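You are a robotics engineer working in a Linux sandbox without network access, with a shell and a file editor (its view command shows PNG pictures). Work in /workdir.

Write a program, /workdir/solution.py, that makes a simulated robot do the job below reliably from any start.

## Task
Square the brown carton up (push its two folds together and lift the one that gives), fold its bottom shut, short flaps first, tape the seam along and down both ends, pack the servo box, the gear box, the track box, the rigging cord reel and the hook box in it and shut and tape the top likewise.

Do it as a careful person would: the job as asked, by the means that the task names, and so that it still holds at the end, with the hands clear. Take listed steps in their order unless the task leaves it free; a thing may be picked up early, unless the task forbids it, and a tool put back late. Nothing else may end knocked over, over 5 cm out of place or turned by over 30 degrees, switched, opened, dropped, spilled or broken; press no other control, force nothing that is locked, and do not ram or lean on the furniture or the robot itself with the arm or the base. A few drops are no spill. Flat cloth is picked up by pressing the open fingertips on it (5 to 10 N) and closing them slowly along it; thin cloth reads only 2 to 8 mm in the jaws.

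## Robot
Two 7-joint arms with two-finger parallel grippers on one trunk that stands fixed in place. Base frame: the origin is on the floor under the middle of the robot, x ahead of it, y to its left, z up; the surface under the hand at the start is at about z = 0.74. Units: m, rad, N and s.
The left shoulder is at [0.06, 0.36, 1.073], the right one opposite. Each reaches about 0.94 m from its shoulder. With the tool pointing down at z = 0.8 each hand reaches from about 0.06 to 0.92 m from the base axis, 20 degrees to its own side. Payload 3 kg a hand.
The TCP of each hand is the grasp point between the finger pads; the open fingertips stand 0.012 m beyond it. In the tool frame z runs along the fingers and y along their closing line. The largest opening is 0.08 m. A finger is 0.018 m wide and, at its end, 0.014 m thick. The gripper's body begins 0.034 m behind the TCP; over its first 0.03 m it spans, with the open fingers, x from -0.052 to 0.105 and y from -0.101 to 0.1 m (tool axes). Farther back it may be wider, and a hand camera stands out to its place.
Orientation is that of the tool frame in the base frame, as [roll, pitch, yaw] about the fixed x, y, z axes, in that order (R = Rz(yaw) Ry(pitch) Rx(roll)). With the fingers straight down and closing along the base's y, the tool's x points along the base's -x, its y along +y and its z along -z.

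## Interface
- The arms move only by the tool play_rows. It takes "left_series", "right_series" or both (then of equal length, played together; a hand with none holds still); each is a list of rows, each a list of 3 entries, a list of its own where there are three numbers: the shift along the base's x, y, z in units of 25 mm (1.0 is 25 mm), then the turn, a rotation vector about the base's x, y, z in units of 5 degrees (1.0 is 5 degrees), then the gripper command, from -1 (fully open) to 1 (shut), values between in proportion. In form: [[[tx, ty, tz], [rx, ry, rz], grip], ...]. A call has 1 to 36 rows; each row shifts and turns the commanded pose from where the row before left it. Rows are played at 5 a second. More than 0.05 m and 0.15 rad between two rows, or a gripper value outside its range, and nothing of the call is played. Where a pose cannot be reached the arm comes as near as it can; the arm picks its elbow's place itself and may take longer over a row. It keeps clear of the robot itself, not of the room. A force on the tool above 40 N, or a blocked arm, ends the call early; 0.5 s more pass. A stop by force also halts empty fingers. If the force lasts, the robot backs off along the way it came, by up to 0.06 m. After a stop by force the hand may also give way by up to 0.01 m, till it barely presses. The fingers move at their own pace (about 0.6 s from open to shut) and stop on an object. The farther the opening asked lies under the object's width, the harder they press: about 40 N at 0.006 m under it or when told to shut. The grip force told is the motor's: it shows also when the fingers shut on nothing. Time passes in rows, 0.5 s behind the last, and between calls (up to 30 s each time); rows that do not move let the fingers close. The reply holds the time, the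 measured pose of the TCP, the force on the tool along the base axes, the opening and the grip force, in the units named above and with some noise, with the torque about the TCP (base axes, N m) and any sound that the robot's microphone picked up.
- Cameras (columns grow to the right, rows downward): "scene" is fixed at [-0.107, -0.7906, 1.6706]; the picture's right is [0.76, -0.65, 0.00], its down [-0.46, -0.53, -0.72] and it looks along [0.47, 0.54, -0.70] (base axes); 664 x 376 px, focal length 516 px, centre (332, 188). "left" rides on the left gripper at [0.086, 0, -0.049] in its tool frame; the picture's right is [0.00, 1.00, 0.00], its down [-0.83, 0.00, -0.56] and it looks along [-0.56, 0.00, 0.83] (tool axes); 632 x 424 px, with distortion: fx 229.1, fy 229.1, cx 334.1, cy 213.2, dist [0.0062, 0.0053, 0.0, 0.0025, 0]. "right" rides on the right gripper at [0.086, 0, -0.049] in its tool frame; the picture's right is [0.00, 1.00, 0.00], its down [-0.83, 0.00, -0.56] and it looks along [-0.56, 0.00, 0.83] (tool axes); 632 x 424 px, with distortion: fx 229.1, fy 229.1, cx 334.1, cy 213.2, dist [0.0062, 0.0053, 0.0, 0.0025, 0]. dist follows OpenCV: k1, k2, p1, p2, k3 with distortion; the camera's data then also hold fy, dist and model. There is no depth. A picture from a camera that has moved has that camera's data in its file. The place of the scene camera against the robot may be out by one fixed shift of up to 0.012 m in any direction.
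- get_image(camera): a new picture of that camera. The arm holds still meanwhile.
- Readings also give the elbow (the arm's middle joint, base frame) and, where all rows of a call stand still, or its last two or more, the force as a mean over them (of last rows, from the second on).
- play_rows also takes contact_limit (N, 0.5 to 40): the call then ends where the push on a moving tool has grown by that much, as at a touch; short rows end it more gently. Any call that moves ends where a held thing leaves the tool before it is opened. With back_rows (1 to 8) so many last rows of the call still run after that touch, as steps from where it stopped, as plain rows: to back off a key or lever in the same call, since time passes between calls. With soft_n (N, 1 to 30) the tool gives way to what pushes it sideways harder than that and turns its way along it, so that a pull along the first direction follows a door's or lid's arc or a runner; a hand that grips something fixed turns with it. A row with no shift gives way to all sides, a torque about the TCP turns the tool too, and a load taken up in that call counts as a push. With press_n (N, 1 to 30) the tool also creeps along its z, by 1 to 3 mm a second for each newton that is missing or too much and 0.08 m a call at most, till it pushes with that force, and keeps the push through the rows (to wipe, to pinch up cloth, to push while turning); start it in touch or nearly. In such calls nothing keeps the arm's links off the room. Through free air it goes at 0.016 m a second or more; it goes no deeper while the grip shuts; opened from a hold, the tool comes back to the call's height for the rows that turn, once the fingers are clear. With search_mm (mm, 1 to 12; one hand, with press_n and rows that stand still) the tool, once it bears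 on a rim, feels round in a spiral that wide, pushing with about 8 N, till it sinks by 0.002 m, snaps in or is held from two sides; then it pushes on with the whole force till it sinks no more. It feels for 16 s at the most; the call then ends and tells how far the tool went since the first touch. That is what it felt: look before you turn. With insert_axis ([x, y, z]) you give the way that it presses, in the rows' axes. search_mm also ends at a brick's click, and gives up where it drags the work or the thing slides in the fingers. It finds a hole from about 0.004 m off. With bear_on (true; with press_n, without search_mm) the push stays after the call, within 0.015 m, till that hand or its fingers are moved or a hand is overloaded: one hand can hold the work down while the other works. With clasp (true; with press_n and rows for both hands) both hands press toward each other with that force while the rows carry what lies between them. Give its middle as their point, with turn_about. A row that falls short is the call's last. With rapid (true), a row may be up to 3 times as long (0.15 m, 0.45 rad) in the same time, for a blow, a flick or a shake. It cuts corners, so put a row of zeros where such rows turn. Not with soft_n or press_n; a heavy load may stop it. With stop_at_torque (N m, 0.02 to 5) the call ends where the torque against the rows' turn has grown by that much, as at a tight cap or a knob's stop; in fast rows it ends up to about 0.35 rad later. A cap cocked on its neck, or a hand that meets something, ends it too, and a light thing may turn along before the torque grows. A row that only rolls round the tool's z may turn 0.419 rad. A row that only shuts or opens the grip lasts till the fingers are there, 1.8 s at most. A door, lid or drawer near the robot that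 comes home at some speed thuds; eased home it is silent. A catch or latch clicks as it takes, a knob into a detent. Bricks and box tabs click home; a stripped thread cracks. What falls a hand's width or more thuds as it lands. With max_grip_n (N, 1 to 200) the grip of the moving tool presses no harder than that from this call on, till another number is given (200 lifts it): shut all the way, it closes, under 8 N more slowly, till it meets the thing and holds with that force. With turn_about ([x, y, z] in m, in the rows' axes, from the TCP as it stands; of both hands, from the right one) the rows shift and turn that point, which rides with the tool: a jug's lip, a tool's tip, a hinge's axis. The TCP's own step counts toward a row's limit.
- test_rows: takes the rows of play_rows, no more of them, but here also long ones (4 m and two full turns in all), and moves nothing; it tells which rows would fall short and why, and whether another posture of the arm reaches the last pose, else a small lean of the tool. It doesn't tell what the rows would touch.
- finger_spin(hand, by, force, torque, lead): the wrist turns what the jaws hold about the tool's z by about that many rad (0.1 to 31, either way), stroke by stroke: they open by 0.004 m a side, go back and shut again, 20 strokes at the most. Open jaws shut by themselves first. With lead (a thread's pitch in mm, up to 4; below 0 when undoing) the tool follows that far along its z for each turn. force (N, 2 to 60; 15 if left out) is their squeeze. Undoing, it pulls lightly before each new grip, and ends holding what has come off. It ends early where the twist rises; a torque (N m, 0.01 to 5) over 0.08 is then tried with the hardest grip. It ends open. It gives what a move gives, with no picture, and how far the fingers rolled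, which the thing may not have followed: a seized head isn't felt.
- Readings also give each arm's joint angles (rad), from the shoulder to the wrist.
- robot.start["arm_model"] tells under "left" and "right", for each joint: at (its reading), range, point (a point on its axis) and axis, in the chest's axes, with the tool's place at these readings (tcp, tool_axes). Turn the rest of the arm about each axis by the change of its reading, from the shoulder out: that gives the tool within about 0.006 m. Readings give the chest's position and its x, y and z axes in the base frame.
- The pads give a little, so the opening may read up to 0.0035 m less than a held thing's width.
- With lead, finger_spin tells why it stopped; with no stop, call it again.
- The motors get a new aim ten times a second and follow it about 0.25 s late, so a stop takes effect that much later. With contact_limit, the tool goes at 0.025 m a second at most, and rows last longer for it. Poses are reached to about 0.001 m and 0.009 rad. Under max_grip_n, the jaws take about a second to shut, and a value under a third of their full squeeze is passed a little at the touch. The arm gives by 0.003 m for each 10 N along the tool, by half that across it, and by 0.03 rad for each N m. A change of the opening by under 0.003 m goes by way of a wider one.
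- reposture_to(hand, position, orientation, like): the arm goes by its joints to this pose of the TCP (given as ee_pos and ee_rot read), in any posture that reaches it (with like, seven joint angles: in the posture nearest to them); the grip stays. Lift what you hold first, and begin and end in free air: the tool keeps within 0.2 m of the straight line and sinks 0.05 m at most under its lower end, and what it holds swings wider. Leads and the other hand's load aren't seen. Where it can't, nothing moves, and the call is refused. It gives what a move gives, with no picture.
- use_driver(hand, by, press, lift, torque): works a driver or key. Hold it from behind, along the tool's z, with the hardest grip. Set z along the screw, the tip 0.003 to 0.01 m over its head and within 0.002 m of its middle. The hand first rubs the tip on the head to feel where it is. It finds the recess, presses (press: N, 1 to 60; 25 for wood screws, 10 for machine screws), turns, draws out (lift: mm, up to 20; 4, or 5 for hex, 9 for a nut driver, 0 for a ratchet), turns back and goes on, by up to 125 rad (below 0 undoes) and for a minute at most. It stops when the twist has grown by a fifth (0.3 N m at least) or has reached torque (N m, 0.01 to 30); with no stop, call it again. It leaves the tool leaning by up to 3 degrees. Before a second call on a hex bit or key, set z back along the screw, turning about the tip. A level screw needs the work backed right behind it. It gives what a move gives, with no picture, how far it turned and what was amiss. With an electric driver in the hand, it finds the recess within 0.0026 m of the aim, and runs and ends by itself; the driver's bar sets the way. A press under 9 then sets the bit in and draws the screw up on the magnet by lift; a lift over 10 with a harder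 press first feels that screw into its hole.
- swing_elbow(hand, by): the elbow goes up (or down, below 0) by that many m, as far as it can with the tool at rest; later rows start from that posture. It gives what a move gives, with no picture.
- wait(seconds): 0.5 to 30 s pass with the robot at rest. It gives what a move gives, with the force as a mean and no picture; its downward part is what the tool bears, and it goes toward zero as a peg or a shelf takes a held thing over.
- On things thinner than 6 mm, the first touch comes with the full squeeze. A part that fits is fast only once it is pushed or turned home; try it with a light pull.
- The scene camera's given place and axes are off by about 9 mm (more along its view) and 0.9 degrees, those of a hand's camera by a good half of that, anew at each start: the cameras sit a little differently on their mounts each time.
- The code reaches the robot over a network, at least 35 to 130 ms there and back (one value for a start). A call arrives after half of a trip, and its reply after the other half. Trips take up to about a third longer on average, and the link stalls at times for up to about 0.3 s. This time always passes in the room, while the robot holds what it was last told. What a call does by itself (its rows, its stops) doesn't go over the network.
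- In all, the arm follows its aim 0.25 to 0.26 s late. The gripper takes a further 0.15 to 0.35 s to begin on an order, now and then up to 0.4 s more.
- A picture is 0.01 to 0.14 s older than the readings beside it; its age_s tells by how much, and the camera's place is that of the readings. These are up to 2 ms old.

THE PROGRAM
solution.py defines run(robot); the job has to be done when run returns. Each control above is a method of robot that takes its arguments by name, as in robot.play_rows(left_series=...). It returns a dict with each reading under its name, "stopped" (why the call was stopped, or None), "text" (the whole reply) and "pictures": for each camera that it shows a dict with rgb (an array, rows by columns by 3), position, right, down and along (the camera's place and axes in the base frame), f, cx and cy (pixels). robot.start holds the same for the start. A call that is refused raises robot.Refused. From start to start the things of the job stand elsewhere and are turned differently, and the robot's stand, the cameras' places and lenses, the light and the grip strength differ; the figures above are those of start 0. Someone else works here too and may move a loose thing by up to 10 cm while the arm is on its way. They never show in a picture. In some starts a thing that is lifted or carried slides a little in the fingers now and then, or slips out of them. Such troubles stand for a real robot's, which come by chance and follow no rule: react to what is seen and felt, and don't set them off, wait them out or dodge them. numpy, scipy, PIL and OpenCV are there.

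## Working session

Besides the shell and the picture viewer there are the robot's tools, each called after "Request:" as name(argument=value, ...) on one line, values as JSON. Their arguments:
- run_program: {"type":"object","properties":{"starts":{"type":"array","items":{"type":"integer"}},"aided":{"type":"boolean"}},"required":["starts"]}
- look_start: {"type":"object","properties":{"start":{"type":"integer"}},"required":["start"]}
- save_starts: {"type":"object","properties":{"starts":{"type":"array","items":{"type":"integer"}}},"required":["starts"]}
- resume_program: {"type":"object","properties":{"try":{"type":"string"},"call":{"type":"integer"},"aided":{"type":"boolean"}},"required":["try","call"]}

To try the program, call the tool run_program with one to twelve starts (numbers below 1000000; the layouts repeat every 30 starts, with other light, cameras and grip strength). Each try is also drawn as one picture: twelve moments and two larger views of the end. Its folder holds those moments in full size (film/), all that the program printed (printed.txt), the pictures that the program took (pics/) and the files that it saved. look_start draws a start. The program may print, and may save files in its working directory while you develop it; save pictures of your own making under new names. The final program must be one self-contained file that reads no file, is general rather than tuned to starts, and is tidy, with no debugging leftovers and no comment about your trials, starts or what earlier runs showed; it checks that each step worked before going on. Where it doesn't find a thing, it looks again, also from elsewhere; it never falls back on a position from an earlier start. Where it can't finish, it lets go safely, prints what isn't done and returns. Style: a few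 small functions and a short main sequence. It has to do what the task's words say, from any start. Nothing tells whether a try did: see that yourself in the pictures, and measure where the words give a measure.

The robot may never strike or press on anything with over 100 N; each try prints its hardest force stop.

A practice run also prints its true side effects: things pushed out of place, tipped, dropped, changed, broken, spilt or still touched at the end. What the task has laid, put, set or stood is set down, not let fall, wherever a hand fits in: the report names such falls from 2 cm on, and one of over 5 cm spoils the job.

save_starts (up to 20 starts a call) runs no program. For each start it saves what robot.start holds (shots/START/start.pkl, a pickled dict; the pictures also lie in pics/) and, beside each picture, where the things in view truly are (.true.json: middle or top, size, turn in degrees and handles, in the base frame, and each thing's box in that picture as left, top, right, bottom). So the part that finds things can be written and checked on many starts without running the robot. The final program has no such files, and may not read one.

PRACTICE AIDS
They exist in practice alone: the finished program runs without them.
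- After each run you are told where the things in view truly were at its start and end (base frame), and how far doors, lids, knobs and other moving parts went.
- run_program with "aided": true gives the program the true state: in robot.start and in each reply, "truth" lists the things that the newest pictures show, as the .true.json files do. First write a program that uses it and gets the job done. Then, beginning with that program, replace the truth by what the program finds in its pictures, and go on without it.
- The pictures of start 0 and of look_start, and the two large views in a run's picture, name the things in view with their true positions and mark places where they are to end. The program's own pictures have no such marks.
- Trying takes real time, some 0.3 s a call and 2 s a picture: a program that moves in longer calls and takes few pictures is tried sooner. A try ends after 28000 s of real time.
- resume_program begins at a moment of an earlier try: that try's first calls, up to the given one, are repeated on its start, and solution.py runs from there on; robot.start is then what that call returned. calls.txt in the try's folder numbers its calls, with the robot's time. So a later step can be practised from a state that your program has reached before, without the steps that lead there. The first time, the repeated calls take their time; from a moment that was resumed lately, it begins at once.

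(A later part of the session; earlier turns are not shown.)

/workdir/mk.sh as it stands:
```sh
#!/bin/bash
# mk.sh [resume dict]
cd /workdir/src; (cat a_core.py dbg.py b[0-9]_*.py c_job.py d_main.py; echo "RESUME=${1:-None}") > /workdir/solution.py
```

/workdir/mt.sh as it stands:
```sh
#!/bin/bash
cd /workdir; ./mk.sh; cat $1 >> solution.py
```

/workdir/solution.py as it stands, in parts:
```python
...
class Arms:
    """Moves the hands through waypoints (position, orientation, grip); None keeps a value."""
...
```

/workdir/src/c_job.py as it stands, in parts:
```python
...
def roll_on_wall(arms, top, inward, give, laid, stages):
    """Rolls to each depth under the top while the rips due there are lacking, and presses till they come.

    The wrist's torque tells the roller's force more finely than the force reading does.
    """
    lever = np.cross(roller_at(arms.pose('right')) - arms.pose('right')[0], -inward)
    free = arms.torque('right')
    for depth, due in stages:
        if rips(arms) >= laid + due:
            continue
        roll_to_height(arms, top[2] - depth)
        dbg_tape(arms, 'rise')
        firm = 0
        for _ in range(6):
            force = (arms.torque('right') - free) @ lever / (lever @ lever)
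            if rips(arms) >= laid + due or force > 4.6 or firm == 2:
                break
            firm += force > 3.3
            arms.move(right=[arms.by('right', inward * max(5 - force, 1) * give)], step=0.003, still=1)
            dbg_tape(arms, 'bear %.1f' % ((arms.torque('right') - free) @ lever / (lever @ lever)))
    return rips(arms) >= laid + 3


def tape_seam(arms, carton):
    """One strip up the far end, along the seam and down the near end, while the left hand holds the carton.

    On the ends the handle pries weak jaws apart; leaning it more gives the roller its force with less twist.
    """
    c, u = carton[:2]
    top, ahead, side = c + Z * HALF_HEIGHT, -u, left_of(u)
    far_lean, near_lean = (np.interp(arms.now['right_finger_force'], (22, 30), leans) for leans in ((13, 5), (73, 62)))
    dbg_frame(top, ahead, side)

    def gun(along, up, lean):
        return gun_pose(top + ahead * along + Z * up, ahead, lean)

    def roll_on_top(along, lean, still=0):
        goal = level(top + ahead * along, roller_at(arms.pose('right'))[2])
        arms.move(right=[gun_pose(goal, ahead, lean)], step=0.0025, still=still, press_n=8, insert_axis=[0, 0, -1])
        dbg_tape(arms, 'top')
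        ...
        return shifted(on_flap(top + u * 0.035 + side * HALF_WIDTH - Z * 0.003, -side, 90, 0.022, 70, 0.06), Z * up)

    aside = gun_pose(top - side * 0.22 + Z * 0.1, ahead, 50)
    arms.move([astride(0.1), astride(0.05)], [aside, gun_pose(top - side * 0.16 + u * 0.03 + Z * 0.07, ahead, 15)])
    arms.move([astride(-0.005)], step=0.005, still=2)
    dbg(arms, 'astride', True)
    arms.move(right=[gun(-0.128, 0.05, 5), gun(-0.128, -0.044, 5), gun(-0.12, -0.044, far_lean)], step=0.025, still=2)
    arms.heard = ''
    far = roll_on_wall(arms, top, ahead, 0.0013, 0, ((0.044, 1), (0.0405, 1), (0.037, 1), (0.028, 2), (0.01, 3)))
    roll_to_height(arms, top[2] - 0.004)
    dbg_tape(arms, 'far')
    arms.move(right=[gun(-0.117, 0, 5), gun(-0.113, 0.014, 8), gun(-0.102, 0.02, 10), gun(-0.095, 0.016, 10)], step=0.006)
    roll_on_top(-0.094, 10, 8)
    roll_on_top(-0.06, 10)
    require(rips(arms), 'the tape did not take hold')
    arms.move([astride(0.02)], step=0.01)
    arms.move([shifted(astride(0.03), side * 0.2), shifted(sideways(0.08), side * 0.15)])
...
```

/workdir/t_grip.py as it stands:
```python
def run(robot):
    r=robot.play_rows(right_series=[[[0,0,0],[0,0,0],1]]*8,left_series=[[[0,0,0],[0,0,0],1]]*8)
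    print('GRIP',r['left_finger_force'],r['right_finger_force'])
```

Request:
resume_program(try="069_start240", call=122, aided=true)

```text
start 240: the program ran to its end; ended at 389 s after 46 calls; force stops 0; side effects: parcel gun is still touched; picture: runs/074_start240/film.png
truly, at the start (base frame, m): servo box middle [0.422, 0.191, 0.759], turned -87.0 degrees; brown carton inside top [0.384, -0.091, 0.813], turned -81.0 degrees; gear box middle [0.421, 0.091, 0.758], turned -96.0 degrees; track box middle [0.332, 0.184, 0.76], turned -94.0 degrees; rigging cord reel middle [0.33, 0.082, 0.76], turned 89.0 degrees; hook box middle [0.508, 0.125, 0.761], turned -85.0 degrees; brown carton back top flap middle [0.526, -0.21, 0.751], turned to 0.0 degrees (shut 90.0, open 0.0); leaflet middle [0.75, -0.175, 0.873], turned -90.0 degrees; brown carton right top flap middle [0.527, -0.24, 0.744], turned to -0.0 degrees (shut 90.0, open 0.0); brown carton back wall middle [0.446, -0.223, 0.751], turned to 178.0 degrees (shut 90.0, open 0.0); yellow duster middle [0.585, 0.359, 0.756]; brown carton right wall middle [0.451, -0.253, 0.744], turned to 2.0 degrees (shut 90.0, open 0.0); blue bench towel middle [0.445, 0.39, 0.756]; red tape gun middle [0.467, -0.464, 0.775], turned -1.0 degrees; brown carton back bottom flap middle [0.365, -0.236, 0.751], turned to 0.0 degrees (shut 90.0, open 0.0); brown carton front top flap middle [0.504, -0.072, 0.742], turned to 0.0 degrees (shut 90.0, open 0.0)
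truly, at the end (base frame, m): brown carton middle [0.467, -0.065, 0.856], turned -145.0 degrees; servo box middle [0.422, 0.191, 0.759], turned -87.0 degrees; brown carton inside top [0.509, -0.124, 0.896], turned -145.0 degrees; gear box middle [0.451, 0.093, 0.758], turned -97.0 degrees; track box middle [0.332, 0.184, 0.76], turned -94.0 degrees; rigging cord reel middle [0.33, 0.082, 0.76], turned 89.0 degrees; hook box middle [0.508, 0.125, 0.761], turned -85.0 degrees; red tape gun middle [0.57, -0.348, 1.133], turned 31.0 degrees; brown carton back bottom flap middle [0.529, -0.154, 0.902], turned to 89.8 degrees (shut 90.0, open 0.0); brown carton right bottom flap middle [0.454, -0.162, 0.898], turned to 90.0 degrees (shut 90.0, open 0.0); brown carton back wall middle [0.549, -0.183, 0.856], turned to 90.4 degrees (shut 90.0, open 0.0); brown carton left bottom flap middle [0.563, -0.086, 0.898], turned to 90.0 degrees (shut 90.0, open 0.0); brown carton right wall middle [0.425, -0.182, 0.856], turned to 89.6 degrees (shut 90.0, open 0.0); brown carton front bottom flap middle [0.488, -0.094, 0.902], turned to 90.3 degrees (shut 90.0, open 0.0); yellow duster middle [0.585, 0.359, 0.756]; goods board middle [0.416, 0.141, 0.743], turned -91.0 degrees
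truly, parts that move: brown carton back top flap turns from 90 (shut) to 0 (open) degrees: 0 at the start, 0 to 1.1 on the way, 0.9 at the end; brown carton right top flap turns from 90 (shut) to 0 (open) degrees: -0 at the start, -0 to -0 on the way, -0 at the end; brown carton back wall turns from 90 (shut) to 0 (open) degrees: 178 at the start, 90.3 to 178 on the way, 90.4 at the end; brown carton right wall turns from 90 (shut) to 0 (open) degrees: 2 at the start, 2 to 89.7 on the way, 89.6 at the end; brown carton back bottom flap turns from 90 (shut) to 0 (open) degrees: 0 at the start, 0 to 90 on the way, 89.8 at the end; brown carton front top flap turns from 90 (shut) to 0 (open) degrees: 0 at the start, 0 to 0 on the way, 0 at the end; brown carton front bottom flap turns from 90 (shut) to 0 (open) degrees: 46.3 at the start, 46.3 to 90.3 on the way, 90.3 at the end; brown carton left bottom flap turns from 90 (shut) to 0 (open) degrees: 86.8 at the start, 86.8 to 90 on the way, 90 at the end
the tape did not run off all the way
```

```bash
cd /workdir && cat runs/074_start240/log.txt | cut -c1-150
```

```text
[astride] t=294 [0.467, -0.065, 0.856] -145.0 90 bB=88 fB=88 L [-0.  0. 11.] R [ 0. -0. -4.]
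    rise [-120.6    0.6  -44.1] F [ 0.  0. -0.] T 0.17 0.0222 
    bear 1.5 [-115.9    0.   -43.7] F [-1.  0.  0.] T -0.14 0.0222 
    bear 3.6 [-113.2   -0.5  -43.8] F [-4. -1. -0.] T -0.51 0.022 
    bear 3.9 [-111.2   -0.4  -43.6] F [-4.  1.  0.] T -0.57 0.0221 
      t=303.4 ['heard: rip']
    bear 3.8 [-110.3   -0.5  -43.6] F [-3.  1. -0.] T -0.56 0.0225  rip
    rise [-109.6   -0.7  -28.6] F [-3. -0. -1.] T -0.51 0.0225 
    bear 3.6 [-108.3   -0.5  -28.1] F [-5. -0. -0.] T -0.52 0.0226 
    bear 3.9 [-106.9   -0.6  -27.5] F [-5.  1. -0.] T -0.57 0.0227 
    rise [-105.9   -0.8  -11.3] F [-3.  0. -1.] T -0.49 0.0228 
      t=310.6 ['heard: rip']
    bear 3.9 [-105.1   -0.5  -10.3] F [-4.  0. -0.] T -0.57 0.0226  rip
    bear 3.8 [-103.7   -0.6  -10.2] F [-4. -0.  0.] T -0.56 0.0227 
    far [-102.9   -0.6   -4.1] F [-4. -0. -0.] T -0.59 0.0231 
      t=319.8 ['heard: rip']
    top [-92.6  -0.5  14.1] F [ 0. -0.  8.] T 0.13 0.0221  rip
      t=323.1 ['heard: rip, rip']
    top [-61.3  -0.1  13.9] F [-1. -1.  8.] T -0.02 0.0221  rip, rip
      t=336.2 ['heard: rip, rip, rip, rip']
      t=343.0 ['heard: rip, rip, rip, rip']
    top [71.4 -1.5 13.8] F [0. 0. 8.] T -0.21 0.0221  rip, rip, rip, rip rip, rip, rip, rip
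[sideways] t=347 [0.467, -0.065, 0.856] -145.0 90  L [-1. -0.  9.] R [0. 0. 3.]
      t=349.4 ['heard: rip']
    top [93.3 -0.2 14. ] F [0. 1. 8.] T -0.28 0.0221  rip
    corner [120.    0.2  -7.6] F [ 0. -0.  0.] T 0.30 0.0221 
    rise [120.    0.2  -7.6] F [-1. -0.  0.] T 0.32 0.0221 
    bear 2.8 [117.4   0.5  -8.3] F [ 3. -1.  1.] T 0.53 0.0221 
      t=362.7 ['heard: rip']
    bear 3.4 [115.8   0.1  -9.8] F [ 4. -0.  0.] T 0.59 0.0223  rip
      t=364.9 ['heard: rip']
    rise [115.2   0.4 -26.5] F [ 4.  1. -0.] T 0.65 0.0218  rip
    rise [115.    0.3 -38.2] F [ 3.  0. -0.] T 0.52 0.0218 
      t=367.6 ['heard: rip']
    bear 3.4 [113.6   0.5 -38.8] F [ 4. -0.  0.] T 0.58 0.0225  rip
    eased [113.9   0.3 -36.2] F [ 1. -0.  1.] T 0.29 0.0225 
  TXT t=377 ['heard: snap']
      t=377.2 ['heard: snap']
    lean 29 laid 17 [115.    0.9 -36.3] F [1. 1. 1.] T 0.38 0.0228  snap
    away [   2.2 -220.3  102.3] F [ 1.  0. -0.] T 0.24 0.0218 
  posture t=389 [ 0.17 -0.07  0.13] [ 0.33  0.28 -0.83]
```

```bash
cd /workdir && python3 - <<'EOF'
s=open('src/c_job.py').read()
s=s.replace("    far_lean, near_lean = (np.interp(arms.now['right_finger_force'], (22, 30), leans) for leans in ((13, 5), (73, 62)))\n",
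"    far_lean, near_lean, give = (np.interp(arms.now['right_finger_force'], (22, 30), weak_and_strong)\n                                 for weak_and_strong in ((13, 5), (73, 62), (0.0027, 0.0013)))\n")
s=s.replace("far = roll_on_wall(arms, top, ahead, 0.0013, 0,","far = roll_on_wall(arms, top, ahead, give, 0,")
s=s.replace("max(5 - force, 1) * give)], step=0.003, still=1)","max(5 - force, 1) * give)], step=0.004, still=1)")
open('src/c_job.py','w').write(s)
EOF
./mt.sh t_240.py
```

```text
(no output)
```

Request:
resume_program(try="069_start240", call=122, aided=true)

```text
start 240: the program ran to its end; ended at 382 s after 39 calls; force stops 0; side effects: parcel gun is still touched; picture: runs/075_start240/film.png
truly, at the start (base frame, m): servo box middle [0.422, 0.191, 0.759], turned -87.0 degrees; brown carton inside top [0.384, -0.091, 0.813], turned -81.0 degrees; gear box middle [0.421, 0.091, 0.758], turned -96.0 degrees; track box middle [0.332, 0.184, 0.76], turned -94.0 degrees; rigging cord reel middle [0.33, 0.082, 0.76], turned 89.0 degrees; hook box middle [0.508, 0.125, 0.761], turned -85.0 degrees; brown carton back top flap middle [0.526, -0.21, 0.751], turned to 0.0 degrees (shut 90.0, open 0.0); leaflet middle [0.75, -0.175, 0.873], turned -90.0 degrees; brown carton right top flap middle [0.527, -0.24, 0.744], turned to -0.0 degrees (shut 90.0, open 0.0); brown carton back wall middle [0.446, -0.223, 0.751], turned to 178.0 degrees (shut 90.0, open 0.0); yellow duster middle [0.585, 0.359, 0.756]; brown carton right wall middle [0.451, -0.253, 0.744], turned to 2.0 degrees (shut 90.0, open 0.0); blue bench towel middle [0.445, 0.39, 0.756]; red tape gun middle [0.467, -0.464, 0.775], turned -1.0 degrees; brown carton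 back bottom flap middle [0.365, -0.236, 0.751], turned to 0.0 degrees (shut 90.0, open 0.0); brown carton front top flap middle [0.504, -0.072, 0.742], turned to 0.0 degrees (shut 90.0, open 0.0)
truly, at the end (base frame, m): brown carton middle [0.468, -0.065, 0.856], turned -145.0 degrees; servo box middle [0.422, 0.191, 0.759], turned -87.0 degrees; brown carton inside top [0.509, -0.124, 0.896], turned -145.0 degrees; gear box middle [0.451, 0.093, 0.758], turned -97.0 degrees; track box middle [0.332, 0.184, 0.76], turned -94.0 degrees; rigging cord reel middle [0.33, 0.082, 0.76], turned 89.0 degrees; hook box middle [0.508, 0.125, 0.761], turned -85.0 degrees; red tape gun middle [0.572, -0.345, 1.131], turned 32.0 degrees; brown carton back bottom flap middle [0.529, -0.154, 0.902], turned to 89.8 degrees (shut 90.0, open 0.0); brown carton right bottom flap middle [0.454, -0.162, 0.898], turned to 90.0 degrees (shut 90.0, open 0.0); brown carton back wall middle [0.549, -0.183, 0.856], turned to 90.4 degrees (shut 90.0, open 0.0); brown carton right wall middle [0.425, -0.182, 0.856], turned to 89.6 degrees (shut 90.0, open 0.0); brown carton left bottom flap middle [0.563, -0.086, 0.898], turned to 90.0 degrees (shut 90.0, open 0.0); brown carton front bottom flap middle [0.488, -0.094, 0.902], turned to 90.3 degrees (shut 90.0, open 0.0); yellow duster middle [0.585, 0.359, 0.756]; goods board middle [0.416, 0.141, 0.743], turned -91.0 degrees
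truly, parts that move: brown carton back top flap turns from 90 (shut) to 0 (open) degrees: 0 at the start, 0 to 0.9 on the way, 0.9 at the end; brown carton right top flap turns from 90 (shut) to 0 (open) degrees: -0 at the start, -0 to -0 on the way, -0 at the end; brown carton back wall turns from 90 (shut) to 0 (open) degrees: 178 at the start, 90.3 to 178 on the way, 90.4 at the end; brown carton right wall turns from 90 (shut) to 0 (open) degrees: 2 at the start, 2 to 89.7 on the way, 89.6 at the end; brown carton back bottom flap turns from 90 (shut) to 0 (open) degrees: 0 at the start, 0 to 90 on the way, 89.8 at the end; brown carton front top flap turns from 90 (shut) to 0 (open) degrees: 0 at the start, 0 to 0 on the way, 0 at the end; brown carton front bottom flap turns from 90 (shut) to 0 (open) degrees: 46.3 at the start, 46.3 to 90.3 on the way, 90.3 at the end; brown carton left bottom flap turns from 90 (shut) to 0 (open) degrees: 86.8 at the start, 86.8 to 90 on the way, 90 at the end
```

```bash
cd /workdir && cat runs/075_start240/log.txt | cut -c1-150 | grep -v "t=.*\['heard"; ./mt.sh t_grip.py
```

```text
[astride] t=294 [0.467, -0.065, 0.856] -145.0 90 bB=88 fB=88 L [-0.  0. 11.] R [ 0. -0. -4.]
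    rise [-120.5    0.5  -44.1] F [ 0.  0. -0.] T 0.17 0.0222 
    bear 3.7 [-111.5    0.6  -42.6] F [-4.  1.  0.] T -0.53 0.0222  rip
    rise [-110.1   -0.4  -29.3] F [-4. -0. -0.] T -0.52 0.0223 
    bear 3.9 [-107.7    0.3  -28.4] F [-4.  0. -1.] T -0.57 0.0225 
    bear 3.8 [-104.4    0.3  -28.6] F [-5. -0. -0.] T -0.56 0.0229  rip
    rise [-103.5   -0.7  -10.1] F [-5. -0. -0.] T -0.55 0.0229  rip
    far [-103.7   -0.6   -3.9] F [-4. -0. -0.] T -0.39 0.0229 
    top [-93.9  -0.4  13.8] F [-0.  0.  8.] T 0.09 0.022  rip
    top [-61.5  -0.1  14. ] F [-1.  1.  7.] T -0.07 0.022  rip, rip
    top [76.2  2.4 13.9] F [-1.  0.  9.] T -0.24 0.022  rip, rip, rip, rip rip, rip, rip, rip
[sideways] t=342 [0.467, -0.065, 0.856] -145.0 90  L [-1.  1.  9.] R [1. 0. 4.]
    top [94.5  0.4 14.1] F [ 0. -0.  9.] T -0.13 0.022  rip
    corner [119.6  -0.2  -8.7] F [-0.  0.  0.] T 0.29 0.022  rip
    rise [119.6  -0.5 -26.5] F [0. 1. 0.] T 0.30 0.022 
    bear 3.3 [115.8   0.1 -27.1] F [ 3. -0.  1.] T 0.57 0.022 
    bear 3.2 [115.5   0.1 -27.4] F [ 4. -1.  0.] T 0.56 0.022  rip
    rise [115.2   1.8 -39.1] F [4. 1. 0.] T 0.58 0.022  rip
    eased [115.3   0.7 -37.3] F [-0. -0.  0.] T 0.40 0.022 
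    lean 29 laid 18 [115.8   0.8 -37.1] F [ 2.  0. -1.] T 0.36 0.0225  snap
    away [  -1.  -218.8   99.9] F [ 1. -1. -0.] T 0.25 0.0221 
  posture t=382 [ 0.11 -0.07  0.18] [ 0.32  0.29 -0.82]
```

```bash
cd /workdir && cat mk.sh; cat > t_weak.py <<'EOF'

_sq=Arms.squeeze
def _weak(self,hand,grip,force=200): _sq(self,hand,grip,min(force,CAP))
Arms.squeeze=_weak
CAP=20.5
EOF
./mt.sh t_weak.py; tail -8 solution.py; grep -n "RESUME" solution.py | head -3
```

```text
#!/bin/bash
# mk.sh [resume dict]
cd /workdir/src; (cat a_core.py dbg.py b[0-9]_*.py c_job.py d_main.py; echo "RESUME=${1:-None}") > /workdir/solution.py
        job.arms.park()
    print('Not done: ' + ', '.join(name for name, _ in steps) if steps else 'The carton is packed and taped.')
RESUME=None

_sq=Arms.squeeze
def _weak(self,hand,grip,force=200): _sq(self,hand,grip,min(force,CAP))
Arms.squeeze=_weak
CAP=20.5
278:    if not RESUME: return steps
279:    job.eyes.errors={h:vec(*e)/1000 for h,e in zip(HANDS,RESUME['cal'])}; job.eyes.gains={h:np.ones(3) for h in HANDS}; job.foot=foot=vec(*RESUME['foot'],TABLE)
281:    x,y,z,a,state=RESUME['carton']; job.arms.park(); job.carton=job.eyes.carton('right',Carton(vec(x,y,z),heading(a),state))
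```

Request:
run_program(starts=[24,28,12,9,0], aided=true)

```text
start 24: the program ran to its end; ended at 916 s after 386 calls; force stops 0; side effects: none; picture: runs/076_start24/film.png
truly, at the start (base frame, m): brown carton middle [0.506, -0.093, 0.742], turned -104.0 degrees; servo box middle [0.452, 0.184, 0.759], turned -87.0 degrees; brown carton inside top [0.468, -0.083, 0.813], turned -104.0 degrees; gear box middle [0.451, 0.084, 0.758], turned -96.0 degrees; track box middle [0.362, 0.178, 0.76], turned -94.0 degrees; rigging cord reel middle [0.361, 0.076, 0.76], turned 89.0 degrees; hook box middle [0.539, 0.118, 0.761], turned -85.0 degrees; yellow duster middle [0.585, 0.359, 0.756]; brown carton back wall middle [0.472, -0.229, 0.751], turned to 178.0 degrees (shut 90.0, open 0.0); brown carton back top flap middle [0.551, -0.249, 0.751], turned to 0.0 degrees (shut 90.0, open 0.0); brown carton right wall middle [0.464, -0.258, 0.744], turned to 2.0 degrees (shut 90.0, open 0.0); blue bench towel middle [0.445, 0.39, 0.756]; brown carton back bottom flap middle [0.393, -0.209, 0.751], turned to 0.0 degrees (shut 90.0, open 0.0); brown carton right top flap middle [0.539, -0.277, 0.744], turned to -0.0 degrees (shut 90.0, open 0.0); brown carton right bottom flap middle [0.389, -0.239, 0.744], turned to -0.0 degrees (shut 90.0, open 0.0); leaflet middle [0.75, -0.175, 0.873], turned -90.0 degrees
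truly, at the end (base frame, m): brown carton middle [0.447, -0.067, 0.787], turned 35.0 degrees; servo box middle [0.508, -0.149, 0.756], turned -55.0 degrees; brown carton inside top [0.488, -0.126, 0.748], turned 35.0 degrees; gear box middle [0.472, -0.098, 0.755], turned -56.0 degrees; track box middle [0.527, -0.099, 0.761], turned -56.0 degrees; red tape gun middle [0.465, -0.432, 0.775], turned -1.0 degrees; tape gun board middle [0.458, -0.436, 0.743], turned -91.0 degrees; yellow duster middle [0.585, 0.359, 0.756]; goods board middle [0.447, 0.134, 0.743], turned -91.0 degrees; brown carton right top flap middle [0.542, -0.088, 0.829], turned to 90.0 degrees (shut 90.0, open 0.0); brown carton back top flap middle [0.509, -0.156, 0.833], turned to 89.8 degrees (shut 90.0, open 0.0); brown carton front top flap middle [0.467, -0.097, 0.833], turned to 90.3 degrees (shut 90.0, open 0.0); brown carton right wall middle [0.572, -0.068, 0.787], turned to 89.9 degrees (shut 90.0, open 0.0); brown carton back wall middle [0.529, -0.185, 0.787], turned to 90.1 degrees (shut 90.0, open 0.0); blue bench towel middle [0.445, 0.39, 0.756]; brown carton left top flap middle [0.434, -0.164, 0.829], turned to 90.0 degrees (shut 90.0, open 0.0)
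truly, parts that move: brown carton back wall turns from 90 (shut) to 0 (open) degrees: 178 at the start, 45 to 178 on the way, 90.1 at the end; brown carton back top flap turns from 90 (shut) to 0 (open) degrees: 0 at the start, -0.6 to 90 on the way, 89.8 at the end; brown carton right wall turns from 90 (shut) to 0 (open) degrees: 2 at the start, 2 to 135 on the way, 89.9 at the end; brown carton back bottom flap turns from 90 (shut) to 0 (open) degrees: 0 at the start, -0.1 to 90.1 on the way, 90 at the end; brown carton right top flap turns from 90 (shut) to 0 (open) degrees: -0 at the start, -0 to 134.1 on the way, 90 at the end; brown carton right bottom flap turns from 90 (shut) to 0 (open) degrees: -0 at the start, -0 to 133.3 on the way, 89.7 at the end; brown carton left bottom flap turns from 90 (shut) to 0 (open) degrees: 0 at the start, 0 to 134.3 on the way, 89.7 at the end; brown carton left wall turns from 90 (shut) to 0 (open) degrees: 2 at the start, 2 to 135 on the way, 89.9 at the end
The carton is packed and taped.

start 28: the program ran to its end; ended at 949 s after 390 calls; force stops 0; side effects: none; picture: runs/076_start28/film.png
truly, at the start (base frame, m): brown carton middle [0.488, -0.033, 0.742], turned -106.0 degrees; servo box middle [0.455, 0.245, 0.759], turned -86.0 degrees; brown carton inside top [0.45, -0.022, 0.813], turned -106.0 degrees; gear box middle [0.455, 0.145, 0.758], turned -95.0 degrees; track box middle [0.365, 0.237, 0.76], turned -93.0 degrees; rigging cord reel middle [0.365, 0.135, 0.76], turned 90.0 degrees; hook box middle [0.542, 0.18, 0.761], turned -84.0 degrees; yellow duster middle [0.585, 0.409, 0.756]; blue bench towel middle [0.445, 0.44, 0.756]; brown carton back top flap middle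 [0.527, -0.19, 0.751], turned to 0.0 degrees (shut 90.0, open 0.0); brown carton back wall middle [0.449, -0.167, 0.751], turned to 178.0 degrees (shut 90.0, open 0.0); leaflet middle [0.751, -0.137, 0.873], turned -88.0 degrees; goods board middle [0.45, 0.195, 0.743], turned -90.0 degrees; brown carton right wall middle [0.44, -0.196, 0.744], turned to 2.0 degrees (shut 90.0, open 0.0); brown carton front top flap middle [0.566, -0.056, 0.742], turned to 0.0 degrees (shut 90.0, open 0.0); brown carton left top flap middle [0.571, -0.026, 0.748], turned to 0.0 degrees (shut 90.0, open 0.0)
truly, at the end (base frame, m): brown carton middle [0.446, -0.034, 0.787], turned 37.0 degrees; servo box middle [0.508, -0.113, 0.756], turned -53.0 degrees; brown carton inside top [0.489, -0.091, 0.748], turned 37.0 degrees; gear box middle [0.473, -0.063, 0.755], turned -53.0 degrees; track box middle [0.529, -0.058, 0.761], turned -54.0 degrees; red tape gun middle [0.466, -0.396, 0.775], turned 17.0 degrees; brown carton right top flap middle [0.542, -0.051, 0.829], turned to 90.0 degrees (shut 90.0, open 0.0); goods board middle [0.45, 0.195, 0.743], turned -90.0 degrees; tape gun board middle [0.454, -0.403, 0.743], turned -75.0 degrees; brown carton front top flap middle [0.467, -0.062, 0.833], turned to 90.3 degrees (shut 90.0, open 0.0); brown carton right wall middle [0.57, -0.03, 0.787], turned to 89.9 degrees (shut 90.0, open 0.0); blue club t-shirt middle [0.605, -0.665, 0.771]; yellow duster middle [0.585, 0.409, 0.756]; brown carton back top flap middle [0.511, -0.12, 0.833], turned to 89.7 degrees (shut 90.0, open 0.0)
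truly, parts that move: brown carton back top flap turns from 90 (shut) to 0 (open) degrees: 0 at the start, -0.6 to 89.9 on the way, 89.7 at the end; brown carton back wall turns from 90 (shut) to 0 (open) degrees: 178 at the start, 45 to 178 on the way, 90.1 at the end; brown carton right wall turns from 90 (shut) to 0 (open) degrees: 2 at the start, 2 to 135 on the way, 89.9 at the end; brown carton front top flap turns from 90 (shut) to 0 (open) degrees: 0 at the start, 0 to 90.3 on the way, 90.3 at the end; brown carton left top flap turns from 90 (shut) to 0 (open) degrees: 0 at the start, -1 to 134.4 on the way, 90 at the end; brown carton left wall turns from 90 (shut) to 0 (open) degrees: 2 at the start, 2 to 135 on the way, 89.9 at the end; brown carton left bottom flap turns from 90 (shut) to 0 (open) degrees: 0 at the start, 0 to 134.1 on the way, 89.7 at the end; brown carton front bottom flap turns from 90 (shut) to 0 (open) degrees: 0 at the start, 0 to 90.3 on the way, 90 at the end
The carton is packed and taped.

start 12: the program ran to its end; ended at 900 s after 388 calls; force stops 0; side effects: none; picture: runs/076_start12/film.png
truly, at the start (base frame, m): brown carton middle [0.604, -0.191, 0.742], turned -99.0 degrees; servo box middle [0.605, 0.095, 0.759], turned -86.0 degrees; brown carton inside top [0.565, -0.185, 0.813], turned -99.0 degrees; gear box middle [0.605, -0.005, 0.758], turned -95.0 degrees; track box middle [0.515, 0.087, 0.76], turned -93.0 degrees; rigging cord reel middle [0.515, -0.015, 0.76], turned 90.0 degrees; hook box middle [0.692, 0.03, 0.761], turned -84.0 degrees; brown carton back bottom flap middle [0.5, -0.316, 0.751], turned to 0.0 degrees (shut 90.0, open 0.0); brown carton back wall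 middle [0.581, -0.329, 0.751], turned to 178.0 degrees (shut 90.0, open 0.0); brown carton front bottom flap middle [0.523, -0.178, 0.742], turned to 0.0 degrees (shut 90.0, open 0.0); brown carton left bottom flap middle [0.532, -0.149, 0.748], turned to 0.0 degrees (shut 90.0, open 0.0); blue bench towel middle [0.595, 0.29, 0.756]; brown carton back top flap middle [0.661, -0.343, 0.751], turned to 0.0 degrees (shut 90.0, open 0.0); brown carton left wall middle [0.609, -0.161, 0.748], turned to 2.0 degrees (shut 90.0, open 0.0); yellow duster middle [0.735, 0.259, 0.756]; goods board middle [0.6, 0.045, 0.743], turned -90.0 degrees
truly, at the end (base frame, m): brown carton middle [0.505, -0.161, 0.787], turned 30.0 degrees; servo box middle [0.556, -0.248, 0.756], turned -61.0 degrees; track box middle [0.584, -0.196, 0.761], turned -60.0 degrees; brown carton back top flap middle [0.558, -0.255, 0.833], turned to 89.8 degrees (shut 90.0, open 0.0); brown carton left top flap middle [0.483, -0.256, 0.829], turned to 90.0 degrees (shut 90.0, open 0.0); red tape gun middle [0.602, -0.551, 0.775], turned 7.0 degrees; brown carton back wall middle [0.576, -0.286, 0.787], turned to 90.1 degrees (shut 90.0, open 0.0); blue bench towel middle [0.595, 0.29, 0.756]; brown carton front top flap middle [0.522, -0.192, 0.833], turned to 90.3 degrees (shut 90.0, open 0.0); brown carton right top flap middle [0.598, -0.191, 0.829], turned to 90.0 degrees (shut 90.0, open 0.0); tape gun board middle [0.601, -0.557, 0.743], turned -84.0 degrees; brown carton left wall middle [0.452, -0.274, 0.787], turned to 89.9 degrees (shut 90.0, open 0.0); yellow duster middle [0.735, 0.259, 0.756]; goods board middle [0.6, 0.045, 0.743], turned -90.0 degrees; brown carton back bottom flap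 middle [0.558, -0.255, 0.742], turned to 90.0 degrees (shut 90.0, open 0.0); brown carton right wall middle [0.629, -0.173, 0.787], turned to 89.9 degrees (shut 90.0, open 0.0)
truly, parts that move: brown carton back bottom flap turns from 90 (shut) to 0 (open) degrees: 0 at the start, 0 to 90 on the way, 90 at the end; brown carton back wall turns from 90 (shut) to 0 (open) degrees: 178 at the start, 45 to 178 on the way, 90.1 at the end; brown carton front bottom flap turns from 90 (shut) to 0 (open) degrees: 0 at the start, 0 to 90.4 on the way, 90 at the end; brown carton left bottom flap turns from 90 (shut) to 0 (open) degrees: 0 at the start, 0 to 134.1 on the way, 89.7 at the end; brown carton back top flap turns from 90 (shut) to 0 (open) degrees: 0 at the start, -0.7 to 90 on the way, 89.8 at the end; brown carton left wall turns from 90 (shut) to 0 (open) degrees: 2 at the start, 2 to 135 on the way, 89.9 at the end; brown carton left top flap turns from 90 (shut) to 0 (open) degrees: 0 at the start, -0.2 to 134.4 on the way, 90 at the end; brown carton front top flap turns from 90 (shut) to 0 (open) degrees: 0 at the start, -0.3 to 90.3 on the way, 90.3 at the end
The carton is packed and taped.

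start 9: the program ran to its end; ended at 914 s after 386 calls; force stops 0; side effects: none; picture: runs/076_start9/film.png
truly, at the start (base frame, m): brown carton middle [0.436, -0.179, 0.742], turned -100.0 degrees; servo box middle [0.455, 0.095, 0.759], turned -86.0 degrees; brown carton inside top [0.397, -0.172, 0.813], turned -100.0 degrees; gear box middle [0.455, -0.005, 0.758], turned -95.0 degrees; track box middle [0.365, 0.087, 0.76], turned -93.0 degrees; rigging cord reel middle [0.365, -0.015, 0.76], turned 90.0 degrees; hook box middle [0.542, 0.03, 0.761], turned -84.0 degrees; leaflet middle [0.75, -0.275, 0.873], turned -90.0 degrees; goods board middle [0.45, 0.045, 0.743], turned -90.0 degrees; yellow duster middle [0.585, 0.259, 0.756]; brown carton back top flap middle [0.492, -0.331, 0.751], turned to 0.0 degrees (shut 90.0, open 0.0); brown carton right top flap middle [0.482, -0.36, 0.744], turned to -0.0 degrees (shut 90.0, open 0.0); blue bench towel middle [0.445, 0.29, 0.756]; brown carton front top flap middle [0.516, -0.193, 0.742], turned to 0.0 degrees (shut 90.0, open 0.0); brown carton left top flap middle [0.517, -0.163, 0.748], turned to 0.0 degrees (shut 90.0, open 0.0); brown carton back wall middle [0.411, -0.317, 0.751], turned to 178.0 degrees (shut 90.0, open 0.0)
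truly, at the end (base frame, m): brown carton middle [0.451, -0.162, 0.787], turned 29.0 degrees; servo box middle [0.501, -0.247, 0.756], turned -61.0 degrees; track box middle [0.53, -0.194, 0.761], turned -61.0 degrees; brown carton back top flap middle [0.504, -0.256, 0.833], turned to 89.3 degrees (shut 90.0, open 0.0); red tape gun middle [0.458, -0.531, 0.775], turned 7.0 degrees; yellow duster middle [0.585, 0.259, 0.756]; brown carton back wall middle [0.522, -0.287, 0.787], turned to 90.1 degrees (shut 90.0, open 0.0); brown carton left top flap middle [0.429, -0.257, 0.829], turned to 89.8 degrees (shut 90.0, open 0.0); leaflet middle [0.75, -0.275, 0.873], turned -90.0 degrees; brown carton right top flap middle [0.544, -0.192, 0.829], turned to 89.8 degrees (shut 90.0, open 0.0); blue bench towel middle [0.445, 0.29, 0.756]; brown carton front top flap middle [0.469, -0.193, 0.833], turned to 90.1 degrees (shut 90.0, open 0.0); tape gun board middle [0.454, -0.535, 0.743], turned -85.0 degrees; brown carton left wall middle [0.398, -0.274, 0.787], turned to 89.9 degrees (shut 90.0, open 0.0); goods board middle [0.45, 0.045, 0.743], turned -90.0 degrees; brown carton back bottom flap middle [0.504, -0.256, 0.742], turned to 90.0 degrees (shut 90.0, open 0.0)
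truly, parts that move: brown carton back top flap turns from 90 (shut) to 0 (open) degrees: 0 at the start, -0.6 to 89.5 on the way, 89.3 at the end; brown carton right top flap turns from 90 (shut) to 0 (open) degrees: -0 at the start, -1.4 to 131.7 on the way, 89.8 at the end; brown carton front top flap turns from 90 (shut) to 0 (open) degrees: 0 at the start, 0 to 90.1 on the way, 90.1 at the end; brown carton left top flap turns from 90 (shut) to 0 (open) degrees: 0 at the start, 0 to 134.6 on the way, 89.8 at the end; brown carton back wall turns from 90 (shut) to 0 (open) degrees: 178 at the start, 45 to 178 on the way, 90.1 at the end; brown carton right wall turns from 90 (shut) to 0 (open) degrees: 2 at the start, 2 to 135 on the way, 89.9 at the end; brown carton left wall turns from 90 (shut) to 0 (open) degrees: 2 at the start, 2 to 135 on the way, 89.9 at the end; brown carton left bottom flap turns from 90 (shut) to 0 (open) degrees: 0 at the start, 0 to 134.5 on the way, 89.7 at the end
The carton is packed and taped.

start 0: the program ran to its end; ended at 926 s after 391 calls; force stops 0; side effects: none; picture: runs/076_start0/film.png
truly, at the start (base frame, m): brown carton middle [0.423, -0.085, 0.742], turned -81.0 degrees; servo box middle [0.422, 0.191, 0.759], turned -87.0 degrees; brown carton inside top [0.384, -0.091, 0.813], turned -81.0 degrees; gear box middle [0.421, 0.091, 0.758], turned -96.0 degrees; track box middle [0.332, 0.184, 0.76], turned -94.0 degrees; rigging cord reel middle [0.331, 0.082, 0.76], turned 89.0 degrees; hook box middle [0.508, 0.124, 0.761], turned -85.0 degrees; blue bench towel middle [0.445, 0.39, 0.756]; goods board middle [0.417, 0.141, 0.743], turned -91.0 degrees; yellow duster middle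 [0.585, 0.358, 0.756]; brown carton back wall middle [0.446, -0.223, 0.751], turned to 178.0 degrees (shut 90.0, open 0.0); brown carton back top flap middle [0.526, -0.21, 0.751], turned to 0.0 degrees (shut 90.0, open 0.0); brown carton back bottom flap middle [0.365, -0.236, 0.751], turned to 0.0 degrees (shut 90.0, open 0.0); brown carton front top flap middle [0.504, -0.072, 0.742], turned to 0.0 degrees (shut 90.0, open 0.0); leaflet middle [0.75, -0.175, 0.873], turned -90.0 degrees; brown carton left top flap middle [0.495, -0.043, 0.748], turned to 0.0 degrees (shut 90.0, open 0.0)
truly, at the end (base frame, m): brown carton middle [0.446, -0.067, 0.787], turned 35.0 degrees; servo box middle [0.508, -0.146, 0.756], turned -55.0 degrees; brown carton inside top [0.487, -0.125, 0.748], turned 35.0 degrees; gear box middle [0.472, -0.095, 0.755], turned -55.0 degrees; track box middle [0.529, -0.093, 0.761], turned -55.0 degrees; red tape gun middle [0.473, -0.462, 0.775], turned 0.0 degrees; tape gun board middle [0.465, -0.465, 0.743], turned -91.0 degrees; yellow duster middle [0.585, 0.358, 0.756]; brown carton right top flap middle [0.541, -0.087, 0.829], turned to 90.0 degrees (shut 90.0, open 0.0); goods board middle [0.417, 0.141, 0.743], turned -91.0 degrees; brown carton back top flap middle [0.508, -0.155, 0.833], turned to 89.9 degrees (shut 90.0, open 0.0); brown carton front top flap middle [0.466, -0.096, 0.833], turned to 90.3 degrees (shut 90.0, open 0.0); brown carton right wall middle [0.571, -0.067, 0.787], turned to 89.8 degrees (shut 90.0, open 0.0); brown carton back wall middle [0.529, -0.184, 0.787], turned to 90.2 degrees (shut 90.0, open 0.0); blue bench towel middle [0.445, 0.39, 0.756]; brown carton left top flap middle [0.433, -0.163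, 0.829], turned to 90.0 degrees (shut 90.0, open 0.0)
truly, parts that move: brown carton back wall turns from 90 (shut) to 0 (open) degrees: 178 at the start, 45 to 178 on the way, 90.2 at the end; brown carton back top flap turns from 90 (shut) to 0 (open) degrees: 0 at the start, -0.6 to 90.1 on the way, 89.9 at the end; brown carton back bottom flap turns from 90 (shut) to 0 (open) degrees: 0 at the start, 0 to 90 on the way, 90 at the end; brown carton front top flap turns from 90 (shut) to 0 (open) degrees: 0 at the start, 0 to 90.3 on the way, 90.3 at the end; brown carton left top flap turns from 90 (shut) to 0 (open) degrees: 0 at the start, 0 to 134.5 on the way, 90 at the end; brown carton left wall turns from 90 (shut) to 0 (open) degrees: 2 at the start, 2 to 135 on the way, 89.8 at the end; brown carton left bottom flap turns from 90 (shut) to 0 (open) degrees: 0 at the start, 0 to 134.1 on the way, 89.7 at the end; brown carton front bottom flap turns from 90 (shut) to 0 (open) degrees: 0 at the start, 0 to 90.3 on the way, 90 at the end
The carton is packed and taped.
```

```bash
cd /workdir; for d in runs/076_*; do echo $d; grep -a "laid\|TXT\|Mishap\|MOVED\|ELBOW" $d/log.txt | grep -v "heard: snap'\]" | cut -c1-150; grep -ac "bear" $d/log.txt; cat $d/printed.txt; done; python3 ver.py '076*'
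```

```text
runs/076_start0
    lean 29 laid 18 [116.3  -1.9 -37.2] F [-0.  0. -0.] T 0.20 0.0223 
  TXT t=486 ['heard: thud']
  TXT t=519 ['heard: thud']
  TXT t=554 ['heard: thud']
  TXT t=589 ['heard: thud']
  TXT t=624 ['heard: thud']
  MOVED t=654 servo box [ 0.488 -0.157  0.757] [ 0.511 -0.125  0.757]
  MOVED t=654 gear box [ 0.488 -0.095  0.756] [ 0.45  -0.125  0.756]
  MOVED t=654 track box [ 0.535 -0.126  0.762] [ 0.481 -0.078  0.762]
  MOVED t=654 rigging cord reel [ 0.435 -0.088  0.762] [ 0.443 -0.178  0.761]
  MOVED t=654 hook box [ 0.434 -0.151  0.763] [ 0.506 -0.179  0.763]
  MOVED t=738 servo box [ 0.511 -0.125  0.756] [ 0.506 -0.145  0.757]
  MOVED t=738 gear box [ 0.449 -0.125  0.755] [ 0.47  -0.095  0.756]
  MOVED t=738 track box [ 0.481 -0.078  0.761] [ 0.527 -0.093  0.761]
  MOVED t=738 rigging cord reel [ 0.442 -0.178  0.761] [ 0.423 -0.12   0.761]
  MOVED t=738 hook box [ 0.506 -0.179  0.762] [ 0.459 -0.172  0.762]
  TXT t=893 ['heard: snap, rip']
    lean 41 laid 18 [116.    0.3 -36.7] F [1. 0. 0.] T 0.25 0.0221  snap, rip
  TXT t=908 ["stopped in row 18 (right hand): the force on the tool changed by as much as was asked; the commanded pose now lies on the row's line, as
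7
The carton is packed and taped.
runs/076_start12
    lean 29 laid 18 [112.7   1.1 -36.6] F [2. 0. 0.] T 0.62 0.0227  snap
  TXT t=466 ['heard: thud']
  TXT t=500 ['heard: thud']
  TXT t=533 ['heard: thud']
  TXT t=568 ['heard: thud']
  TXT t=603 ['heard: thud']
  MOVED t=631 servo box [ 0.542 -0.251  0.758] [ 0.57  -0.223  0.758]
  MOVED t=631 gear box [ 0.544 -0.189  0.756] [ 0.508 -0.221  0.756]
  MOVED t=631 track box [ 0.592 -0.22   0.762] [ 0.539 -0.173  0.762]
  MOVED t=631 rigging cord reel [ 0.494 -0.181  0.762] [ 0.5   -0.271  0.761]
  MOVED t=631 hook box [ 0.493 -0.245  0.763] [ 0.565 -0.272  0.763]
  MOVED t=711 servo box [ 0.57  -0.222  0.756] [ 0.556 -0.246  0.757]
  MOVED t=711 gear box [ 0.508 -0.22   0.755] [ 0.527 -0.191  0.755]
  MOVED t=711 track box [ 0.539 -0.172  0.761] [ 0.584 -0.195  0.761]
  MOVED t=711 rigging cord reel [ 0.5   -0.27   0.761] [ 0.479 -0.21   0.761]
  MOVED t=711 hook box [ 0.564 -0.271  0.762] [ 0.51  -0.266  0.762]
  TXT t=867 ['heard: snap, rip']
    lean 41 laid 18 [114.   -1.1 -37.1] F [0. 0. 1.] T 0.26 0.0226  snap, rip
9
The carton is packed and taped.
runs/076_start24
    lean 32 laid 18 [115.    1.7 -37.8] F [-1. -0.  0.] T 0.24 0.0224  snap
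  TXT t=384 ["stopped in row 19 (right hand): the force on the tool changed by as much as was asked; the commanded pose now lies on the row's line, as
  TXT t=476 ['heard: thud']
  TXT t=546 ['heard: thud']
  TXT t=582 ['heard: thud']
  TXT t=616 ['heard: thud']
  MOVED t=642 servo box [ 0.484 -0.155  0.757] [ 0.512 -0.124  0.757]
  MOVED t=642 gear box [ 0.485 -0.093  0.756] [ 0.45  -0.123  0.756]
  MOVED t=642 track box [ 0.53  -0.125  0.762] [ 0.483 -0.079  0.762]
  MOVED t=642 rigging cord reel [ 0.433 -0.085  0.761] [ 0.443 -0.175  0.761]
  MOVED t=642 hook box [ 0.429 -0.147  0.763] [ 0.505 -0.179  0.763]
  MOVED t=725 servo box [ 0.511 -0.124  0.756] [ 0.505 -0.147  0.757]
  MOVED t=725 gear box [ 0.449 -0.123  0.755] [ 0.47  -0.096  0.756]
  MOVED t=725 track box [ 0.482 -0.079  0.761] [ 0.525 -0.097  0.761]
  MOVED t=725 rigging cord reel [ 0.441 -0.175  0.761] [ 0.423 -0.12   0.761]
  MOVED t=725 hook box [ 0.504 -0.179  0.762] [ 0.457 -0.173  0.762]
  TXT t=883 ['heard: snap, rip']
    lean 41 laid 18 [114.3  -0.8 -35.9] F [ 1. -0.  0.] T 0.20 0.0224  snap, rip
  TXT t=900 ["stopped in row 18 (right hand): the force on the tool changed by as much as was asked; the commanded pose now lies on the row's line, as
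7
The carton is packed and taped.
runs/076_start28
  TXT t=109 ['right hand out of reach, approached as far as the arm can: row 14 (row 14: joint 4 at its end (1 is at the shoulder); short by 0.006 m a
  MOVED t=150 brown carton [ 0.488 -0.033  0.742] [ 0.413 -0.107  0.856]
    lean 32 laid 18 [117.1  -1.5 -37.8] F [1. 1. 1.] T 0.43 0.0223  snap
  TXT t=497 ['heard: thud']
  TXT t=530 ['heard: thud']
  TXT t=567 ['heard: thud']
  TXT t=604 ['heard: thud']
  TXT t=640 ['heard: thud']
  MOVED t=668 servo box [ 0.486 -0.119  0.757] [ 0.515 -0.09   0.757]
  MOVED t=668 gear box [ 0.488 -0.059  0.756] [ 0.454 -0.088  0.756]
  MOVED t=668 track box [ 0.536 -0.088  0.762] [ 0.484 -0.04   0.762]
  MOVED t=668 rigging cord reel [ 0.437 -0.055  0.762] [ 0.449 -0.139  0.762]
  MOVED t=668 hook box [ 0.433 -0.115  0.763] [ 0.509 -0.143  0.763]
  MOVED t=753 servo box [ 0.513 -0.09   0.756] [ 0.506 -0.111  0.756]
  MOVED t=753 gear box [ 0.453 -0.087  0.755] [ 0.471 -0.062  0.755]
  MOVED t=753 track box [ 0.483 -0.04   0.761] [ 0.527 -0.057  0.761]
  MOVED t=753 rigging cord reel [ 0.448 -0.139  0.761] [ 0.427 -0.089  0.761]
  MOVED t=753 hook box [ 0.508 -0.143  0.762] [ 0.46  -0.139  0.762]
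    lean 29 laid 18 [118.8   1.3 -36.5] F [1. 1. 1.] T 0.29 0.0224  snap
5
The carton is packed and taped.
runs/076_start9
    lean 35 laid 18 [111.5   1.1 -37.6] F [ 1.  0. -0.] T 0.39 0.0226  snap
  TXT t=545 ['heard: thud']
  TXT t=580 ['heard: thud']
  TXT t=614 ['heard: thud']
  MOVED t=641 servo box [ 0.484 -0.253  0.757] [ 0.51  -0.225  0.757]
  MOVED t=641 gear box [ 0.487 -0.192  0.756] [ 0.449 -0.223  0.756]
  MOVED t=641 track box [ 0.534 -0.222  0.762] [ 0.478 -0.175  0.762]
  MOVED t=641 rigging cord reel [ 0.435 -0.186  0.761] [ 0.443 -0.274  0.762]
  MOVED t=641 hook box [ 0.432 -0.247  0.763] [ 0.504 -0.277  0.763]
  MOVED t=723 servo box [ 0.509 -0.223  0.756] [ 0.5   -0.246  0.757]
  MOVED t=723 gear box [ 0.448 -0.22   0.755] [ 0.472 -0.192  0.755]
  MOVED t=723 track box [ 0.477 -0.172  0.761] [ 0.528 -0.194  0.761]
  MOVED t=723 rigging cord reel [ 0.442 -0.272  0.761] [ 0.424 -0.212  0.761]
  MOVED t=723 hook box [ 0.503 -0.274  0.762] [ 0.453 -0.267  0.762]
  TXT t=882 ['heard: snap, rip']
    lean 41 laid 18 [113.7  -0.6 -36.4] F [0. 0. 0.] T 0.22 0.0226  snap, rip
8
The carton is packed and taped.
runs/076_start0 5 fetches The carton is packed and taped.
runs/076_start12 5 fetches The carton is packed and taped.
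runs/076_start24 5 fetches The carton is packed and taped.
runs/076_start28 5 fetches The carton is packed and taped.
runs/076_start9 5 fetches The carton is packed and taped.
```

```bash
cd /workdir && for d in runs/06[0-9]_*; do if [ -f $d/log.txt ]; then grep -a "laid" $d/log.txt | awk -v d=$d '{printf "%s lean %s laid %s %s %s | ", (NR==1?d:""), $2,$4,$(NF-1),$NF} END{print ""}'; fi; done | grep lean | tail -40; grep -a -B14 -A3 "lean 41" runs/076_start0/log.txt | cut -c1-140
```

```text
runs/063_start77 lean 41 laid 18 0.48 0.0218 | 
runs/064_start104 lean 41 laid 18 0.022 snap |  lean 41 laid 18 0.022 snap | 
runs/064_start116 lean 41 laid 18 0.0221 snap |  lean 41 laid 18 0.0219 snap | 
runs/064_start91 lean 41 laid 18 0.0218 snap |  lean 41 laid 17 0.0219 snap |  lean 41 laid 18 0.0219 snap | 
runs/064_start95 lean 41 laid 18 0.022 snap |  lean 41 laid 18 rip, snap | 
runs/064_start97 lean 41 laid 18 0.0219 snap |  lean 41 laid 18 0.0219 snap | 
runs/064_start99 lean 41 laid 18 0.0222 snap |  lean 41 laid 18 0.0224 snap | 
    far [-108.1    0.2   -3.5] F [-4.  1.  1.] T -0.53 0.0231 
    top [-91.4  -0.7  16.3] F [0. 0. 8.] T 0.11 0.0216  rip
    top [-61.2   0.8  16.3] F [-2.  0.  9.] T -0.03 0.0216  rip, rip
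    top [71.2  1.  16.2] F [-1. -0.  8.] T -0.25 0.0216  rip, rip, rip, rip rip, rip, rip, rip
[sideways] t=868 [0.445, -0.067, 0.787] 35.0 90  L [-3.  2. 11.] R [ 1. -0.  0.]
    top [94.4 -0.5 16.2] F [-1. -0.  7.] T -0.22 0.0216  rip
    corner [120.3   0.4  -8.8] F [0. 0. 0.] T 0.26 0.0224 
    rise [120.1   0.5  -8. ] F [ 1. -1. -1.] T 0.27 0.0224 
    bear 2.9 [117.8   1.3  -9. ] F [3. 0. 1.] T 0.50 0.0224 
    bear 4.9 [117.2   0.7  -9.7] F [ 5. -0. -0.] T 0.67 0.0224  rip
    rise [116.3   0.7 -26.5] F [ 4. -1.  0.] T 0.61 0.0222  rip
    rise [116.1   0.5 -38.9] F [4. 0. 1.] T 0.58 0.0223  rip
    eased [116.1  -0.1 -37.1] F [-1.  0. -1.] T 0.31 0.0223 
  TXT t=893 ['heard: snap, rip']
    lean 41 laid 18 [116.    0.3 -36.7] F [1. 0. 0.] T 0.25 0.0221  snap, rip
  TXT t=897 ['heard: snap']
    away [  -1.7 -221.1   99.6] F [-1.  1. -0.] T 0.25 0.022  snap
  TXT t=908 ["stopped in row 18 (right hand): the force on the tool changed by as much as was asked; the commanded pose now lies on the row'
```

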